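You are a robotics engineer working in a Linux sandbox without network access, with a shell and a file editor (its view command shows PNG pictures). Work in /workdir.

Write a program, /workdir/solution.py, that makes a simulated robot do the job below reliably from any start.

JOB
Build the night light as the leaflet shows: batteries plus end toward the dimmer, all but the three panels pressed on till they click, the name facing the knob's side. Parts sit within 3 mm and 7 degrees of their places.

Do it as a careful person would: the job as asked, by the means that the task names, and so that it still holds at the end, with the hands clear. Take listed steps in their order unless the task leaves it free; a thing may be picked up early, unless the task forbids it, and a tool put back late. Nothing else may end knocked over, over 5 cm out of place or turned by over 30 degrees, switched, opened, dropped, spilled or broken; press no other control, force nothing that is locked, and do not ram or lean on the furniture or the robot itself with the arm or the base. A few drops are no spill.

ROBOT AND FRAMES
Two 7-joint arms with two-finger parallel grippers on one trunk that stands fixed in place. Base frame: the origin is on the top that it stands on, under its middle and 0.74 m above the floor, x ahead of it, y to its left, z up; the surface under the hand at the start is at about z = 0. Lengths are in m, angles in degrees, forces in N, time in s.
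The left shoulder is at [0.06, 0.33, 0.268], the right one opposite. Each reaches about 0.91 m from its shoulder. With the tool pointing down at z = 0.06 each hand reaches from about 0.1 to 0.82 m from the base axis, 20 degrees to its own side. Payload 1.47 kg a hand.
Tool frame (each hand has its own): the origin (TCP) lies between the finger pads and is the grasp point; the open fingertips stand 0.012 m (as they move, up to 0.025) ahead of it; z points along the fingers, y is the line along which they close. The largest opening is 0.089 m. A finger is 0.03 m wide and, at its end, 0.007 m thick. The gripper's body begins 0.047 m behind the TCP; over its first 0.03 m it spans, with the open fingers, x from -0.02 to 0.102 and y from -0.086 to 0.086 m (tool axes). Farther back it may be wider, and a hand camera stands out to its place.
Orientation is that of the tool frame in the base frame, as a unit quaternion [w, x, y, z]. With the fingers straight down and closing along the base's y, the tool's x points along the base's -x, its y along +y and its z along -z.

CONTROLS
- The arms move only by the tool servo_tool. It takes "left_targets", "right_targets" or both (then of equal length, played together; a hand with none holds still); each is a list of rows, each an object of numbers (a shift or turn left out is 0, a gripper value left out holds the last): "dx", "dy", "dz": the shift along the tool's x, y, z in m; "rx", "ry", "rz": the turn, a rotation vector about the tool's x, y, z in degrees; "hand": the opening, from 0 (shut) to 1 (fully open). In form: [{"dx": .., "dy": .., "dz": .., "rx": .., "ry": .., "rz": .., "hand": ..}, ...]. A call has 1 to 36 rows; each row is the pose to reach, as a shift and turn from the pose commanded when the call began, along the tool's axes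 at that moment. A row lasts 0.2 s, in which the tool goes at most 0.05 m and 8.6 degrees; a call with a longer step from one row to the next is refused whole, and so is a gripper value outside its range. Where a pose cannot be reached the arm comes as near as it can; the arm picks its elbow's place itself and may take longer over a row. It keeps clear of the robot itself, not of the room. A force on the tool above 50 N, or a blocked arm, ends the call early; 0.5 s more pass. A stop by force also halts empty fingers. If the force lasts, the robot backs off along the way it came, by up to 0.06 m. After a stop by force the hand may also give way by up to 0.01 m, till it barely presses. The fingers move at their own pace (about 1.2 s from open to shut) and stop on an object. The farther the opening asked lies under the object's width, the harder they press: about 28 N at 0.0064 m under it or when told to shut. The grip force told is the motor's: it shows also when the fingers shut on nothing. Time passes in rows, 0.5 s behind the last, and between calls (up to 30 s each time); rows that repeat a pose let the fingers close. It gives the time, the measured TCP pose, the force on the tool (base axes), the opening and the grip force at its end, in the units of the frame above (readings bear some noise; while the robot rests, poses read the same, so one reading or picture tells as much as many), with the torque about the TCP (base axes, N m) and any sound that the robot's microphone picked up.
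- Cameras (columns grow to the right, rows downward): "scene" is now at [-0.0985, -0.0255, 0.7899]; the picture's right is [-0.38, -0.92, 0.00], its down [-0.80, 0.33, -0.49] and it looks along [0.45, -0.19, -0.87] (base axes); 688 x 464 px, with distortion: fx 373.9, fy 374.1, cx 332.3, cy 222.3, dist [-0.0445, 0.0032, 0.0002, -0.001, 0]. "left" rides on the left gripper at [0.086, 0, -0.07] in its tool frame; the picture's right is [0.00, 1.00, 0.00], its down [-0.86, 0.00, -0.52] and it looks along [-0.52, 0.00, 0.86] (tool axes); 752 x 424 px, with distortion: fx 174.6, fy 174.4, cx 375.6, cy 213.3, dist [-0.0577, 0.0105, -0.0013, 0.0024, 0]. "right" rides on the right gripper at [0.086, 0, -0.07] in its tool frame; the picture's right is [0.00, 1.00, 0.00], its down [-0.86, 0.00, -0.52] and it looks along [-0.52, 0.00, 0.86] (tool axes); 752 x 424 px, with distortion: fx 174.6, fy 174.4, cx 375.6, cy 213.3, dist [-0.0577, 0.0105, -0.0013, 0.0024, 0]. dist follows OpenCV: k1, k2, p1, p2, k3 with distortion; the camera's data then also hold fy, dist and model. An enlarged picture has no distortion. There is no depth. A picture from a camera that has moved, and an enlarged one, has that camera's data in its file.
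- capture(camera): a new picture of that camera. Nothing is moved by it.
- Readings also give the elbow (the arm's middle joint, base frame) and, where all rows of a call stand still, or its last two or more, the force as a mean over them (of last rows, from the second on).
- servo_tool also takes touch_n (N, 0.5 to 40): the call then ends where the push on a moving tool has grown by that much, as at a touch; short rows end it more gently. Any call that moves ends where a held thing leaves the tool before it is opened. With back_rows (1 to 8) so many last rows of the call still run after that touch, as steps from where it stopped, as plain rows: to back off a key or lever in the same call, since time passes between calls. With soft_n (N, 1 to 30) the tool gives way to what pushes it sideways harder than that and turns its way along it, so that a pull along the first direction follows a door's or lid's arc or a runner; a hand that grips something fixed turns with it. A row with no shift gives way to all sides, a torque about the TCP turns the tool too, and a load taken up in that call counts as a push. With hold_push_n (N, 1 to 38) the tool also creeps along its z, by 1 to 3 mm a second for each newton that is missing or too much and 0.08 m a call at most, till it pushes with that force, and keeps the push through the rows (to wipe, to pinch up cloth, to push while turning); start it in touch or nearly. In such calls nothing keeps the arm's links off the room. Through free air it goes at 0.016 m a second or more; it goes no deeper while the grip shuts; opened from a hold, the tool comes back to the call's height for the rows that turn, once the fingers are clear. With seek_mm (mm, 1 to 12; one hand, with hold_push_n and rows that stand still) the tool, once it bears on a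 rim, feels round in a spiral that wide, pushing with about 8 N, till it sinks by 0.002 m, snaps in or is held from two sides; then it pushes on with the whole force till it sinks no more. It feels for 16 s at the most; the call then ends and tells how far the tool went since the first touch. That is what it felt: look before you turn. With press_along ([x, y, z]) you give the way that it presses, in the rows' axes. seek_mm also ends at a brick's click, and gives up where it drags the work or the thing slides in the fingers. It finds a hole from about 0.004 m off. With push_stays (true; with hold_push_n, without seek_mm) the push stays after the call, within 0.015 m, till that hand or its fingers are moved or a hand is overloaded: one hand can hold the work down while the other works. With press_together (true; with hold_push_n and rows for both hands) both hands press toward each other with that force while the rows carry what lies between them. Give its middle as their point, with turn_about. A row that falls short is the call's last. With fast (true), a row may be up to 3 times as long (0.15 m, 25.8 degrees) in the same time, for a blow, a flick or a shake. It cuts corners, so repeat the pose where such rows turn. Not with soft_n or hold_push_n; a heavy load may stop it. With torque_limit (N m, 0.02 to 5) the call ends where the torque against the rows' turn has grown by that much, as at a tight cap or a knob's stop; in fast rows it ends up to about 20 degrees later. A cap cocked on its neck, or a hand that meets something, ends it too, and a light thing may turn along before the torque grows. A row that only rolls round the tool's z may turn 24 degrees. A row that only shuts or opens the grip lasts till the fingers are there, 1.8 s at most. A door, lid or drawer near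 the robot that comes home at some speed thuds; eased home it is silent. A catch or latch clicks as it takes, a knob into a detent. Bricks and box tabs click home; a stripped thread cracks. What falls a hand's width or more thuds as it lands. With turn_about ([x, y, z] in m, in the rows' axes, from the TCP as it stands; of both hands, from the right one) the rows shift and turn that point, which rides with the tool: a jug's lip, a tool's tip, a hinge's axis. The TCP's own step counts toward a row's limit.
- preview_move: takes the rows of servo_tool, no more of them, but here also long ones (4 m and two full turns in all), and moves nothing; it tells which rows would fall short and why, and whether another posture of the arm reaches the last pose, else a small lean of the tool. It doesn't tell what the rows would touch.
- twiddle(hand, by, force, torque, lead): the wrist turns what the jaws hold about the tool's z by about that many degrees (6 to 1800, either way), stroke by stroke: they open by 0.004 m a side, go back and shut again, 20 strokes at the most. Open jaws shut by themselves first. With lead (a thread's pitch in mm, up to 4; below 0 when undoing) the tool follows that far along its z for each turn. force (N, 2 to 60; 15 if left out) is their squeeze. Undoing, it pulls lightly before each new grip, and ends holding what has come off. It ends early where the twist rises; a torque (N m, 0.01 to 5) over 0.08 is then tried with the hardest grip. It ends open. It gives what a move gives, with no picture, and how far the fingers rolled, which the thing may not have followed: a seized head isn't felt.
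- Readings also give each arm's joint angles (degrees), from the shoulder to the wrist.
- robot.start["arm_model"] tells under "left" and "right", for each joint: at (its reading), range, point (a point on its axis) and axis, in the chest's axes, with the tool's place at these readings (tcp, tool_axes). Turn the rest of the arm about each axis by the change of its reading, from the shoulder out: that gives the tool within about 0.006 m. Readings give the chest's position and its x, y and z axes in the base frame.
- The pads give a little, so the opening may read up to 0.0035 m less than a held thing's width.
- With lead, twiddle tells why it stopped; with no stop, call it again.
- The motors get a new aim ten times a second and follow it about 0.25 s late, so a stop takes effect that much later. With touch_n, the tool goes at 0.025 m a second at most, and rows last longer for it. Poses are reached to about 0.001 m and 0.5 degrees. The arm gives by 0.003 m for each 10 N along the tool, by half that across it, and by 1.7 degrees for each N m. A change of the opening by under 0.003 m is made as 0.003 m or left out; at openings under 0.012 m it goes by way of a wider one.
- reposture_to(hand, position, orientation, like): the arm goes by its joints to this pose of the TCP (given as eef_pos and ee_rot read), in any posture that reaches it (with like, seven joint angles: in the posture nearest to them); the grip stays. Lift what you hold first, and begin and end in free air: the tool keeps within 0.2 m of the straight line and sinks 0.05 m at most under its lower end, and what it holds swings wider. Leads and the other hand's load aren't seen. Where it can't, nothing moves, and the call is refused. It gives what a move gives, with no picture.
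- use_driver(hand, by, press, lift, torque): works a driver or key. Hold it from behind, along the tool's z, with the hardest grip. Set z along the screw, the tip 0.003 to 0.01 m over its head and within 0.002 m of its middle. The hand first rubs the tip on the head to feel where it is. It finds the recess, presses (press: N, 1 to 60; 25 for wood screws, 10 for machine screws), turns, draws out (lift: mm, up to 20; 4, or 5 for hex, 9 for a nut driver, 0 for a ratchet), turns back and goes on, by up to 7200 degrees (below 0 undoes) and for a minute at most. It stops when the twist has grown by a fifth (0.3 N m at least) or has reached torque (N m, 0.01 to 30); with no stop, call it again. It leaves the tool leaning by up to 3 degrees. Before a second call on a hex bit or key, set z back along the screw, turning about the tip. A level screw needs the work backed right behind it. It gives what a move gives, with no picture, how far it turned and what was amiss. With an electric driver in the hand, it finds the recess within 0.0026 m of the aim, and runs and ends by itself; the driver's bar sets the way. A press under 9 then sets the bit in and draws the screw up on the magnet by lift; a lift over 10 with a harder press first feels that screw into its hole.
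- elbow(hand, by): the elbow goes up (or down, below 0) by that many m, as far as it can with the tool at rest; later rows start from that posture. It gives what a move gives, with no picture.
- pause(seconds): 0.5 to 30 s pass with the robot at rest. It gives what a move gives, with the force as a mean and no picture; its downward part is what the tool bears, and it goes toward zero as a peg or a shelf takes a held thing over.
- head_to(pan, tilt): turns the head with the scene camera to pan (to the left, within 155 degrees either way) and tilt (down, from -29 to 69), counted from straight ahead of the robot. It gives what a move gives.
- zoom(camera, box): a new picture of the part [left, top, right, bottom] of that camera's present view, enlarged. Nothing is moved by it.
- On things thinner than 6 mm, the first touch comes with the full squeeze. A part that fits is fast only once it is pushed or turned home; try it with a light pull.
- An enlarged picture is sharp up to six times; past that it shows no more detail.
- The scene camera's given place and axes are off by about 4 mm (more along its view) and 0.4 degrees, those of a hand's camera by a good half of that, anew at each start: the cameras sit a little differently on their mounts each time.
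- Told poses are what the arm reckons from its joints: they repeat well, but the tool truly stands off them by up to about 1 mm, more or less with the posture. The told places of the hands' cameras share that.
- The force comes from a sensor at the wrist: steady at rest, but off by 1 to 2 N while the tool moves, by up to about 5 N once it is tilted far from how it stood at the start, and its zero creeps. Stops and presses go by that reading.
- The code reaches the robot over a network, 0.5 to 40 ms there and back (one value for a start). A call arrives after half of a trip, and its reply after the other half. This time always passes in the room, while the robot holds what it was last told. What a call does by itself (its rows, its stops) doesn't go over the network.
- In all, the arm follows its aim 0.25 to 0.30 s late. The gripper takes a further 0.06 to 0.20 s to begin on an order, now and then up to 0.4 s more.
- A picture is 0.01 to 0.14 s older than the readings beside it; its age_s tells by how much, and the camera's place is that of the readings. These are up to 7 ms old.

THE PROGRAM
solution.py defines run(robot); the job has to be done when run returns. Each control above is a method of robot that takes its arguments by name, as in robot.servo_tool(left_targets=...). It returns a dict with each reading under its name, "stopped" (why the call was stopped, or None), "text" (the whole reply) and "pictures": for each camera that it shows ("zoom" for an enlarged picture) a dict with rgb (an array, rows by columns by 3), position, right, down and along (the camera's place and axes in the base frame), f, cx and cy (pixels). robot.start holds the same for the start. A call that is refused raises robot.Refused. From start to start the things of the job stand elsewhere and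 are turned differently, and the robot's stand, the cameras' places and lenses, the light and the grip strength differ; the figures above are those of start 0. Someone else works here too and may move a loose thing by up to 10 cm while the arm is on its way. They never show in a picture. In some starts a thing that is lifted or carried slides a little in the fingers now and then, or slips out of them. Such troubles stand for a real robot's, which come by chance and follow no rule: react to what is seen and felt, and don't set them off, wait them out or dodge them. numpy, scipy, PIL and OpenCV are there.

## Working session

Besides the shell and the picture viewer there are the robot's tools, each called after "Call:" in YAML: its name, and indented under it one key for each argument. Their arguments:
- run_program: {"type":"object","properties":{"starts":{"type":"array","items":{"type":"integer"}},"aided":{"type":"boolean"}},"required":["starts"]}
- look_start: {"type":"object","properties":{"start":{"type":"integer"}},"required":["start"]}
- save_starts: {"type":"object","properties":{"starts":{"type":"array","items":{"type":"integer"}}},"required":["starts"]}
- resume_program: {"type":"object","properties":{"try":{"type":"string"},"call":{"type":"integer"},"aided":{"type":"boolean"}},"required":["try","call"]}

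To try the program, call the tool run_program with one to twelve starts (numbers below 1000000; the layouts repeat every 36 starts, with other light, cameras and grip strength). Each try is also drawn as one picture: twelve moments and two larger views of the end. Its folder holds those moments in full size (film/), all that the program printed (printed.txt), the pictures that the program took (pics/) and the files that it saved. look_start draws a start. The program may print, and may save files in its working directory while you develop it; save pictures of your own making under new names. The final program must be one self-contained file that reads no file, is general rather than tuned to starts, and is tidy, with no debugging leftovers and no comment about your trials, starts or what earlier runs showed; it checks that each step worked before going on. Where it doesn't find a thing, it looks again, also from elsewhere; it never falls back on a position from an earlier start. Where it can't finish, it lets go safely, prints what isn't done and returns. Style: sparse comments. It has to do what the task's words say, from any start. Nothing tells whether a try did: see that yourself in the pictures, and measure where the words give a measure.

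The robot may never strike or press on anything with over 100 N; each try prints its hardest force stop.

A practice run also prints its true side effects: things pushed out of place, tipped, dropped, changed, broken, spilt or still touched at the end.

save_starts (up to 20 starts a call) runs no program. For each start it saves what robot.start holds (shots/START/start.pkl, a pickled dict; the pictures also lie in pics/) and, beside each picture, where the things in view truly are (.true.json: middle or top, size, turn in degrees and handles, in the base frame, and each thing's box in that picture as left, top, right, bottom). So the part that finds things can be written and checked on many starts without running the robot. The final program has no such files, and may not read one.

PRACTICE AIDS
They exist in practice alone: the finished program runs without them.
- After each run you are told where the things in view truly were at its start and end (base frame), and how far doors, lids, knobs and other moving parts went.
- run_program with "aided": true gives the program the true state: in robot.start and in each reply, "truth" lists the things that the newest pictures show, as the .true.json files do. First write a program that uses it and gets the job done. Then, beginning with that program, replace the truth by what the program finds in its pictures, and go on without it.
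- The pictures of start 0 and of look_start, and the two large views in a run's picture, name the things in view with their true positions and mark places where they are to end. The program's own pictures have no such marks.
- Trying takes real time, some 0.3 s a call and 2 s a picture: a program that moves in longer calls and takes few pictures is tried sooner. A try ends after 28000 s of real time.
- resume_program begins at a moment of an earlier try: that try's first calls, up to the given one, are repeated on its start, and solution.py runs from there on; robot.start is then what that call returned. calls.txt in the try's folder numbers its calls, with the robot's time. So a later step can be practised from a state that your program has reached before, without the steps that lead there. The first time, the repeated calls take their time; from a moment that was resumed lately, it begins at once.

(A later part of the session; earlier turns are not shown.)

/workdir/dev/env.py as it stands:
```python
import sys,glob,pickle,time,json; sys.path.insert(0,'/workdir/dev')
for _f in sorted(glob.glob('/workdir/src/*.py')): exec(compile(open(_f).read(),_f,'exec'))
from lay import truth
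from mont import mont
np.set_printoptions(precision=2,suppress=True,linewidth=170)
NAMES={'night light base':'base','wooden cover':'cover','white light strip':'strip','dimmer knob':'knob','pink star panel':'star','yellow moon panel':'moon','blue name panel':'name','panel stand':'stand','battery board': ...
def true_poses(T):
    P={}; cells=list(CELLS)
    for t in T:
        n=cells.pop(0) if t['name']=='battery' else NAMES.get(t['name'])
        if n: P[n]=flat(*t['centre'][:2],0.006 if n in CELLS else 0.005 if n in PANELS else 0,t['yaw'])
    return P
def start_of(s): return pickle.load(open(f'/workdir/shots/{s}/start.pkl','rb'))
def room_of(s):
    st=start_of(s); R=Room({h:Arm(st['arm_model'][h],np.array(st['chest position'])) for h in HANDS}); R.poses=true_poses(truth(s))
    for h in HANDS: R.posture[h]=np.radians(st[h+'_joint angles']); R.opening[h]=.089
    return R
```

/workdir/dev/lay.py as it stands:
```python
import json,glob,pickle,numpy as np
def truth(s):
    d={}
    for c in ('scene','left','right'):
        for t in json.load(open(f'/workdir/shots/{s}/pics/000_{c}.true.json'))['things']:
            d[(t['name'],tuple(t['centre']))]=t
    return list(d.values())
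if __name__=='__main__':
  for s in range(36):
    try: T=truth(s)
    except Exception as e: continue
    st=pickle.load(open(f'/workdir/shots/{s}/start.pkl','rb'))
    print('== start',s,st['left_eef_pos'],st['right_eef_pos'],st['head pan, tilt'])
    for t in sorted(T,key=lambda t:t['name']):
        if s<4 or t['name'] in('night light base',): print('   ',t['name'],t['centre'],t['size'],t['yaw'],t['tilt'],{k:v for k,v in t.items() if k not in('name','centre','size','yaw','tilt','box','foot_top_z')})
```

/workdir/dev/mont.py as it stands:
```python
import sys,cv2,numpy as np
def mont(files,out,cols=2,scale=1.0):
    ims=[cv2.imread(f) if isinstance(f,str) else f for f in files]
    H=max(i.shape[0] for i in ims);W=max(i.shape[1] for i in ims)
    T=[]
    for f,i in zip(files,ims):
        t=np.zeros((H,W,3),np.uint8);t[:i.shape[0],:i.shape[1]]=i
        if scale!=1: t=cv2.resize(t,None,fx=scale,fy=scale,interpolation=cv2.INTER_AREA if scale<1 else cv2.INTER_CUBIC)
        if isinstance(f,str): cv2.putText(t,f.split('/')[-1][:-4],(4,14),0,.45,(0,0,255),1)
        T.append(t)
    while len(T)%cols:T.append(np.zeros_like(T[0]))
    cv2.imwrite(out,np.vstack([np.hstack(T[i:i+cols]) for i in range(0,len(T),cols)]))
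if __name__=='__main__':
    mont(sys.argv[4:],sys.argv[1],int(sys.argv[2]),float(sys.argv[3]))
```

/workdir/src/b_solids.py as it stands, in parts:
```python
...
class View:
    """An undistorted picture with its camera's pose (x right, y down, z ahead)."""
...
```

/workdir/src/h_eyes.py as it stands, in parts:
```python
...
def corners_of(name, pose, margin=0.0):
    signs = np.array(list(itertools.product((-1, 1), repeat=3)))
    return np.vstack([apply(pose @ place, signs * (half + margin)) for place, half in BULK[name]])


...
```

Call:
run_program:
  starts: [0,1,2,3,4,5,6,7,8,9,10,11]
  aided: true

```text
start 0: the program ran to its end; ended at 15 s after 18 calls; force stops 0; side effects: none; picture: runs/015_start0/film.png
truly, at the start (base frame, m): night light base middle [0.192, -0.173, 0.026], turned -60.0 degrees; yellow moon panel middle [0.42, -0.412, 0.046], turned -91.0 degrees; blue name panel middle [0.418, -0.507, 0.06], turned -91.0 degrees; pink star panel middle [0.421, -0.337, 0.046], turned -91.0 degrees; battery middle [0.288, 0.016, 0.013], turned -78.0 degrees; battery middle [0.337, 0.027, 0.013], turned -78.0 degrees; white light strip middle [0.418, -0.008, 0.007], turned 75.0 degrees; wooden cover middle [0.266, -0.471, 0.018], turned 26.0 degrees; dimmer knob middle [0.39, -0.129, 0.009], turned 76.0 degrees; panel stand middle [0.419, -0.432, 0.009], turned -91.0 degrees; leaflet middle [0.576, -0.109, 0.133], turned -93.0 degrees; battery board middle [0.311, 0.021, 0.005], turned -78.0 degrees; pillar candle middle [0.65, -0.75, 0.055], turned -83.0 degrees
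truly, at the end (base frame, m): night light base middle [0.192, -0.173, 0.026], turned -60.0 degrees; yellow moon panel middle [0.42, -0.412, 0.046], turned -91.0 degrees; blue name panel middle [0.418, -0.507, 0.06], turned -91.0 degrees; pink star panel middle [0.421, -0.337, 0.046], turned -91.0 degrees; battery middle [0.288, 0.016, 0.013], turned -78.0 degrees; battery middle [0.337, 0.027, 0.013], turned -78.0 degrees; white light strip middle [0.418, -0.008, 0.007], turned 75.0 degrees; wooden cover middle [0.266, -0.471, 0.018], turned 26.0 degrees; dimmer knob middle [0.39, -0.129, 0.009], turned 76.0 degrees

start 1: the program ran to its end; ended at 15 s after 18 calls; force stops 0; side effects: none; picture: runs/015_start1/film.png
truly, at the start (base frame, m): night light base middle [0.308, -0.261, 0.026], turned -162.0 degrees; yellow moon panel middle [0.37, -0.478, 0.046], turned -83.0 degrees; blue name panel middle [0.381, -0.572, 0.06], turned -83.0 degrees; pink star panel middle [0.361, -0.403, 0.046], turned -83.0 degrees; battery middle [0.165, -0.097, 0.013], turned -117.0 degrees; battery middle [0.209, -0.12, 0.013], turned -117.0 degrees; white light strip middle [0.4, 0.039, 0.007], turned 174.0 degrees; wooden cover middle [0.099, -0.501, 0.018], turned -147.0 degrees; dimmer knob middle [0.067, -0.068, 0.009], turned -136.0 degrees; panel stand middle [0.372, -0.498, 0.009], turned -83.0 degrees; leaflet middle [0.593, -0.27, 0.133], turned -82.0 degrees; battery board middle [0.186, -0.108, 0.005], turned -117.0 degrees
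truly, at the end (base frame, m): night light base middle [0.308, -0.261, 0.026], turned -162.0 degrees; yellow moon panel middle [0.37, -0.478, 0.046], turned -83.0 degrees; blue name panel middle [0.381, -0.572, 0.06], turned -83.0 degrees; pink star panel middle [0.361, -0.403, 0.046], turned -83.0 degrees; battery middle [0.165, -0.097, 0.013], turned -117.0 degrees; battery middle [0.209, -0.12, 0.013], turned -117.0 degrees; white light strip middle [0.4, 0.039, 0.007], turned 174.0 degrees; wooden cover middle [0.099, -0.501, 0.018], turned -147.0 degrees; dimmer knob middle [0.067, -0.068, 0.009], turned -136.0 degrees

start 2: the program ran to its end; ended at 15 s after 18 calls; force stops 0; side effects: none; picture: runs/015_start2/film.png
truly, at the start (base frame, m): night light base middle [0.235, -0.246, 0.026], turned 89.0 degrees; yellow moon panel middle [0.371, -0.359, 0.046], turned -106.0 degrees; blue name panel middle [0.344, -0.45, 0.06], turned -106.0 degrees; pink star panel middle [0.391, -0.287, 0.046], turned -106.0 degrees; battery middle [0.179, -0.001, 0.013], turned -109.0 degrees; battery middle [0.226, -0.017, 0.013], turned -109.0 degrees; white light strip middle [0.121, 0.097, 0.007], turned 2.0 degrees; wooden cover middle [0.377, -0.104, 0.018], turned -50.0 degrees; dimmer knob middle [0.392, 0.114, 0.009], turned -75.0 degrees; panel stand middle [0.365, -0.378, 0.009], turned -106.0 degrees; leaflet middle [0.629, -0.095, 0.133], turned -92.0 degrees; battery board middle [0.202, -0.009, 0.005], turned -109.0 degrees
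truly, at the end (base frame, m): night light base middle [0.235, -0.246, 0.026], turned 89.0 degrees; yellow moon panel middle [0.371, -0.359, 0.046], turned -106.0 degrees; blue name panel middle [0.344, -0.45, 0.06], turned -106.0 degrees; pink star panel middle [0.391, -0.287, 0.046], turned -106.0 degrees; battery middle [0.179, -0.001, 0.013], turned -109.0 degrees; battery middle [0.226, -0.017, 0.013], turned -109.0 degrees; white light strip middle [0.121, 0.097, 0.007], turned 2.0 degrees; wooden cover middle [0.377, -0.104, 0.018], turned -50.0 degrees; dimmer knob middle [0.392, 0.114, 0.009], turned -75.0 degrees

start 3: the program ran to its end; ended at 15 s after 18 calls; force stops 0; side effects: none; picture: runs/015_start3/film.png
truly, at the start (base frame, m): night light base middle [0.295, -0.064, 0.026], turned 166.0 degrees; yellow moon panel middle [0.491, -0.199, 0.046], turned -43.0 degrees; blue name panel middle [0.56, -0.265, 0.06], turned -43.0 degrees; pink star panel middle [0.436, -0.148, 0.046], turned -43.0 degrees; battery middle [0.118, 0.037, 0.013], turned -54.0 degrees; battery middle [0.159, 0.067, 0.013], turned -54.0 degrees; white light strip middle [0.146, -0.242, 0.007], turned -86.0 degrees; wooden cover middle [0.328, -0.31, 0.018], turned 29.0 degrees; dimmer knob middle [0.087, 0.132, 0.009], turned 6.0 degrees; leaflet middle [0.482, 0.027, 0.133], turned -47.0 degrees; battery board middle [0.138, 0.051, 0.005], turned -54.0 degrees; panel stand middle [0.505, -0.213, 0.009], turned -43.0 degrees
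truly, at the end (base frame, m): night light base middle [0.295, -0.064, 0.026], turned 166.0 degrees; yellow moon panel middle [0.491, -0.199, 0.046], turned -43.0 degrees; blue name panel middle [0.56, -0.265, 0.06], turned -43.0 degrees; pink star panel middle [0.436, -0.148, 0.046], turned -43.0 degrees; battery middle [0.118, 0.037, 0.013], turned -54.0 degrees; battery middle [0.159, 0.067, 0.013], turned -54.0 degrees; white light strip middle [0.146, -0.242, 0.007], turned -86.0 degrees; wooden cover middle [0.328, -0.31, 0.018], turned 29.0 degrees; dimmer knob middle [0.087, 0.132, 0.009], turned 6.0 degrees

start 4: the program ran to its end; ended at 15 s after 18 calls; force stops 0; side effects: none; picture: runs/015_start4/film.png
truly, at the start (base frame, m): night light base middle [0.333, -0.176, 0.026], turned 153.0 degrees; yellow moon panel middle [0.444, -0.424, 0.046], turned -106.0 degrees; blue name panel middle [0.418, -0.516, 0.06], turned -106.0 degrees; pink star panel middle [0.465, -0.352, 0.046], turned -106.0 degrees; battery middle [0.26, 0.029, 0.013], turned -102.0 degrees; battery middle [0.309, 0.019, 0.013], turned -102.0 degrees; white light strip middle [0.404, 0.104, 0.007], turned -64.0 degrees; wooden cover middle [0.234, -0.38, 0.018], turned -59.0 degrees; dimmer knob middle [0.191, -0.164, 0.009], turned -79.0 degrees; panel stand middle [0.439, -0.443, 0.009], turned -106.0 degrees; battery board middle [0.283, 0.025, 0.005], turned -102.0 degrees; leaflet middle [0.631, -0.309, 0.133], turned -89.0 degrees; pillar candle middle [0.65, -0.75, 0.055], turned -83.0 degrees
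truly, at the end (base frame, m): night light base middle [0.333, -0.176, 0.026], turned 153.0 degrees; yellow moon panel middle [0.444, -0.424, 0.046], turned -106.0 degrees; blue name panel middle [0.418, -0.516, 0.06], turned -106.0 degrees; pink star panel middle [0.465, -0.352, 0.046], turned -106.0 degrees; battery middle [0.26, 0.029, 0.013], turned -102.0 degrees; battery middle [0.309, 0.019, 0.013], turned -102.0 degrees; white light strip middle [0.404, 0.104, 0.007], turned -64.0 degrees; wooden cover middle [0.234, -0.38, 0.018], turned -59.0 degrees; dimmer knob middle [0.191, -0.164, 0.009], turned -79.0 degrees

start 5: the program ran to its end; ended at 14 s after 17 calls; force stops 0; side effects: none; picture: runs/015_start5/film.png
truly, at the start (base frame, m): night light base middle [0.348, 0.013, 0.026], turned 145.0 degrees; yellow moon panel middle [0.389, -0.204, 0.046], turned -90.0 degrees; blue name panel middle [0.389, -0.299, 0.06], turned -90.0 degrees; pink star panel middle [0.39, -0.129, 0.046], turned -90.0 degrees; battery middle [0.112, 0.132, 0.013], turned -84.0 degrees; battery middle [0.161, 0.137, 0.013], turned -84.0 degrees; white light strip middle [0.362, 0.196, 0.007], turned 156.0 degrees; wooden cover middle [0.144, -0.121, 0.018], turned -93.0 degrees; dimmer knob middle [0.137, 0.054, 0.009], turned 80.0 degrees; panel stand middle [0.389, -0.224, 0.009], turned -90.0 degrees; leaflet middle [0.58, -0.024, 0.133], turned -93.0 degrees; battery board middle [0.135, 0.134, 0.005], turned -84.0 degrees
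truly, at the end (base frame, m): night light base middle [0.348, 0.013, 0.026], turned 145.0 degrees; yellow moon panel middle [0.389, -0.204, 0.046], turned -90.0 degrees; blue name panel middle [0.389, -0.299, 0.06], turned -90.0 degrees; pink star panel middle [0.39, -0.129, 0.046], turned -90.0 degrees; battery middle [0.112, 0.132, 0.013], turned -84.0 degrees; battery middle [0.161, 0.137, 0.013], turned -84.0 degrees; white light strip middle [0.362, 0.196, 0.007], turned 156.0 degrees; wooden cover middle [0.144, -0.121, 0.018], turned -93.0 degrees; dimmer knob middle [0.137, 0.054, 0.009], turned 80.0 degrees

start 6: the program ran to its end; ended at 15 s after 18 calls; force stops 0; side effects: none; picture: runs/015_start6/film.png
truly, at the start (base frame, m): night light base middle [0.393, -0.121, 0.026], turned -82.0 degrees; yellow moon panel middle [0.406, -0.432, 0.046], turned -80.0 degrees; blue name panel middle [0.423, -0.526, 0.06], turned -80.0 degrees; pink star panel middle [0.394, -0.358, 0.046], turned -80.0 degrees; battery middle [0.242, -0.079, 0.013], turned -98.0 degrees; battery middle [0.292, -0.086, 0.013], turned -98.0 degrees; white light strip middle [0.276, -0.232, 0.007], turned 67.0 degrees; wooden cover middle [0.217, -0.429, 0.018], turned 104.0 degrees; dimmer knob middle [0.29, 0.074, 0.009], turned 152.0 degrees; panel stand middle [0.41, -0.452, 0.009], turned -80.0 degrees; leaflet middle [0.596, -0.106, 0.133], turned -90.0 degrees; battery board middle [0.266, -0.082, 0.005], turned -98.0 degrees; pillar candle middle [0.65, -0.75, 0.055], turned -83.0 degrees
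truly, at the end (base frame, m): night light base middle [0.393, -0.121, 0.026], turned -82.0 degrees; yellow moon panel middle [0.406, -0.432, 0.046], turned -80.0 degrees; blue name panel middle [0.423, -0.526, 0.06], turned -80.0 degrees; pink star panel middle [0.394, -0.358, 0.046], turned -80.0 degrees; battery middle [0.242, -0.079, 0.013], turned -98.0 degrees; battery middle [0.292, -0.086, 0.013], turned -98.0 degrees; white light strip middle [0.276, -0.232, 0.007], turned 67.0 degrees; wooden cover middle [0.217, -0.429, 0.018], turned 104.0 degrees; dimmer knob middle [0.29, 0.074, 0.009], turned 152.0 degrees

start 7: the program ran to its end; ended at 15 s after 18 calls; force stops 0; side effects: none; picture: runs/015_start7/film.png
truly, at the start (base frame, m): night light base middle [0.229, -0.222, 0.026], turned -69.0 degrees; yellow moon panel middle [0.351, -0.316, 0.046], turned -93.0 degrees; blue name panel middle [0.347, -0.411, 0.06], turned -93.0 degrees; pink star panel middle [0.354, -0.241, 0.046], turned -93.0 degrees; battery middle [0.122, 0.029, 0.013], turned -91.0 degrees; battery middle [0.172, 0.028, 0.013], turned -91.0 degrees; white light strip middle [0.32, 0.061, 0.007], turned -67.0 degrees; wooden cover middle [0.196, -0.462, 0.018], turned -53.0 degrees; dimmer knob middle [0.307, -0.071, 0.009], turned -97.0 degrees; leaflet middle [0.509, -0.263, 0.133], turned -91.0 degrees; panel stand middle [0.35, -0.336, 0.009], turned -93.0 degrees; pillar candle middle [0.6, -0.75, 0.055], turned -83.0 degrees; battery board middle [0.146, 0.029, 0.005], turned -91.0 degrees
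truly, at the end (base frame, m): night light base middle [0.229, -0.222, 0.026], turned -69.0 degrees; yellow moon panel middle [0.351, -0.316, 0.046], turned -93.0 degrees; blue name panel middle [0.347, -0.411, 0.06], turned -93.0 degrees; pink star panel middle [0.354, -0.241, 0.046], turned -93.0 degrees; battery middle [0.122, 0.029, 0.013], turned -91.0 degrees; battery middle [0.172, 0.028, 0.013], turned -91.0 degrees; white light strip middle [0.32, 0.061, 0.007], turned -67.0 degrees; wooden cover middle [0.196, -0.462, 0.018], turned -53.0 degrees; dimmer knob middle [0.307, -0.071, 0.009], turned -97.0 degrees

start 8: the program ran to its end; ended at 15 s after 17 calls; force stops 0; side effects: none; picture: runs/015_start8/film.png
truly, at the start (base frame, m): night light base middle [0.369, -0.09, 0.026], turned 11.0 degrees; yellow moon panel middle [0.428, -0.327, 0.046], turned -90.0 degrees; blue name panel middle [0.428, -0.422, 0.06], turned -90.0 degrees; pink star panel middle [0.429, -0.252, 0.046], turned -90.0 degrees; battery middle [0.153, 0.082, 0.013], turned -89.0 degrees; battery middle [0.203, 0.083, 0.013], turned -89.0 degrees; white light strip middle [0.382, 0.062, 0.007], turned 139.0 degrees; wooden cover middle [0.13, -0.143, 0.018], turned -44.0 degrees; dimmer knob middle [0.292, 0.199, 0.009], turned 26.0 degrees; panel stand middle [0.428, -0.347, 0.009], turned -90.0 degrees; leaflet middle [0.626, -0.107, 0.133], turned -95.0 degrees; battery board middle [0.177, 0.082, 0.005], turned -89.0 degrees; pillar candle middle [0.65, -0.65, 0.055], turned -83.0 degrees
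truly, at the end (base frame, m): night light base middle [0.369, -0.09, 0.026], turned 11.0 degrees; yellow moon panel middle [0.428, -0.327, 0.046], turned -90.0 degrees; blue name panel middle [0.428, -0.422, 0.06], turned -90.0 degrees; pink star panel middle [0.429, -0.252, 0.046], turned -90.0 degrees; battery middle [0.153, 0.082, 0.013], turned -89.0 degrees; battery middle [0.203, 0.083, 0.013], turned -89.0 degrees; white light strip middle [0.382, 0.062, 0.007], turned 139.0 degrees; wooden cover middle [0.13, -0.143, 0.018], turned -44.0 degrees; dimmer knob middle [0.292, 0.199, 0.009], turned 26.0 degrees

start 9: the program ran to its end; ended at 14 s after 17 calls; force stops 0; side effects: none; picture: runs/015_start9/film.png
truly, at the start (base frame, m): night light base middle [0.253, -0.063, 0.026], turned 12.0 degrees; yellow moon panel middle [0.346, -0.349, 0.046], turned -98.0 degrees; blue name panel middle [0.333, -0.443, 0.06], turned -98.0 degrees; pink star panel middle [0.356, -0.275, 0.046], turned -98.0 degrees; battery middle [0.148, 0.063, 0.013], turned -98.0 degrees; battery middle [0.198, 0.056, 0.013], turned -98.0 degrees; white light strip middle [0.171, 0.233, 0.007], turned -134.0 degrees; wooden cover middle [0.209, -0.246, 0.018], turned 79.0 degrees; dimmer knob middle [0.413, 0.037, 0.009], turned 10.0 degrees; leaflet middle [0.554, -0.061, 0.133], turned -89.0 degrees; panel stand middle [0.343, -0.369, 0.009], turned -98.0 degrees; battery board middle [0.172, 0.06, 0.005], turned -98.0 degrees; stock carton middle [0.6, 0.44, 0.04], turned -97.0 degrees
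truly, at the end (base frame, m): night light base middle [0.253, -0.063, 0.026], turned 12.0 degrees; yellow moon panel middle [0.346, -0.349, 0.046], turned -98.0 degrees; blue name panel middle [0.333, -0.443, 0.06], turned -98.0 degrees; pink star panel middle [0.356, -0.275, 0.046], turned -98.0 degrees; battery middle [0.148, 0.063, 0.013], turned -98.0 degrees; battery middle [0.198, 0.056, 0.013], turned -98.0 degrees; white light strip middle [0.171, 0.233, 0.007], turned -134.0 degrees; wooden cover middle [0.209, -0.246, 0.018], turned 79.0 degrees; dimmer knob middle [0.413, 0.037, 0.009], turned 10.0 degrees

start 10: the program ran to its end; ended at 15 s after 18 calls; force stops 0; side effects: none; picture: runs/015_start10/film.png
truly, at the start (base frame, m): night light base middle [0.204, -0.263, 0.026], turned -102.0 degrees; yellow moon panel middle [0.346, -0.493, 0.046], turned -95.0 degrees; blue name panel middle [0.338, -0.587, 0.06], turned -95.0 degrees; pink star panel middle [0.353, -0.418, 0.046], turned -95.0 degrees; battery middle [0.252, -0.095, 0.013], turned -72.0 degrees; battery middle [0.3, -0.079, 0.013], turned -72.0 degrees; white light strip middle [0.368, -0.263, 0.007], turned 99.0 degrees; wooden cover middle [0.16, -0.487, 0.018], turned -41.0 degrees; dimmer knob middle [0.276, 0.01, 0.009], turned 57.0 degrees; panel stand middle [0.345, -0.513, 0.009], turned -95.0 degrees; battery board middle [0.275, -0.088, 0.005], turned -72.0 degrees; leaflet middle [0.609, -0.299, 0.133], turned -98.0 degrees
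truly, at the end (base frame, m): night light base middle [0.204, -0.263, 0.026], turned -102.0 degrees; yellow moon panel middle [0.346, -0.493, 0.046], turned -95.0 degrees; blue name panel middle [0.338, -0.587, 0.06], turned -95.0 degrees; pink star panel middle [0.353, -0.418, 0.046], turned -95.0 degrees; battery middle [0.252, -0.095, 0.013], turned -72.0 degrees; battery middle [0.3, -0.079, 0.013], turned -72.0 degrees; white light strip middle [0.368, -0.263, 0.007], turned 99.0 degrees; wooden cover middle [0.16, -0.487, 0.018], turned -41.0 degrees; dimmer knob middle [0.276, 0.01, 0.009], turned 57.0 degrees

start 11: the program ran to its end; ended at 15 s after 18 calls; force stops 0; side effects: none; picture: runs/015_start11/film.png
truly, at the start (base frame, m): night light base middle [0.305, -0.246, 0.026], turned -85.0 degrees; yellow moon panel middle [0.406, -0.34, 0.046], turned -97.0 degrees; blue name panel middle [0.394, -0.434, 0.06], turned -97.0 degrees; pink star panel middle [0.415, -0.265, 0.046], turned -97.0 degrees; battery middle [0.313, -0.046, 0.013], turned -79.0 degrees; battery middle [0.362, -0.037, 0.013], turned -79.0 degrees; white light strip middle [0.474, -0.1, 0.007], turned -94.0 degrees; wooden cover middle [0.205, -0.457, 0.018], turned -49.0 degrees; dimmer knob middle [0.208, -0.171, 0.009], turned 37.0 degrees; leaflet middle [0.642, -0.14, 0.133], turned -90.0 degrees; battery board middle [0.336, -0.042, 0.005], turned -79.0 degrees; panel stand middle [0.403, -0.36, 0.009], turned -97.0 degrees; pillar candle middle [0.65, -0.75, 0.055], turned -83.0 degrees
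truly, at the end (base frame, m): night light base middle [0.305, -0.246, 0.026], turned -85.0 degrees; yellow moon panel middle [0.406, -0.34, 0.046], turned -97.0 degrees; blue name panel middle [0.394, -0.434, 0.06], turned -97.0 degrees; pink star panel middle [0.415, -0.265, 0.046], turned -97.0 degrees; battery middle [0.313, -0.046, 0.013], turned -79.0 degrees; battery middle [0.362, -0.037, 0.013], turned -79.0 degrees; white light strip middle [0.474, -0.1, 0.007], turned -94.0 degrees; wooden cover middle [0.205, -0.457, 0.018], turned -49.0 degrees; dimmer knob middle [0.208, -0.171, 0.009], turned 37.0 degrees
```

```bash
cd /workdir && cat > dev/t6.py <<'EOF'
from env import *
def tiles(s,run='015'):
    V=[]
    for rgb,pose,f,c,clear in pickle.load(open(f'/workdir/runs/{run}_start{s}/tiles.pkl','rb')):
        v=View(np.float32(rgb),pose,f,c); v.clear=np.float32(clear/255); V.append(v)
    return V
if __name__=='__main__':
    ext={}
    for s in range(36):
        for n,P in true_poses(truth(s)).items():
            if n!='leaflet': ext.setdefault(n,[]).append(corners_of(n,P))
    for n,c in ext.items(): c=np.vstack(c); print(n,c.min(0)[:2],c.max(0)[:2])
    V=tiles(10)
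    mont([np.uint8(v.rgb*(.45+.55*v.clear[...,None]))[:,:,::-1] for v in V[::-1]],'/workdir/pics/m.png',3,.75)
    print([round(v.focal) for v in V])
EOF
cd dev && python3 t6.py
```

```text
base [ 0.09 -0.36] [0.49 0.36]
moon [ 0.3  -0.52] [ 0.51 -0.06]
name [ 0.27 -0.62] [ 0.6  -0.14]
star [ 0.32 -0.44] [0.47 0.02]
first battery [ 0.07 -0.12] [0.35 0.37]
second battery [ 0.12 -0.15] [0.4  0.33]
strip [ 0.04 -0.34] [0.53 0.57]
cover [-0.07 -0.58] [0.46 0.05]
knob [ 0.05 -0.26] [0.43 0.37]
stand [ 0.24 -0.64] [0.62 0.03]
board [ 0.05 -0.17] [0.42 0.39]
[1020, 1051, 1025, 1330, 1435, 1338]
```

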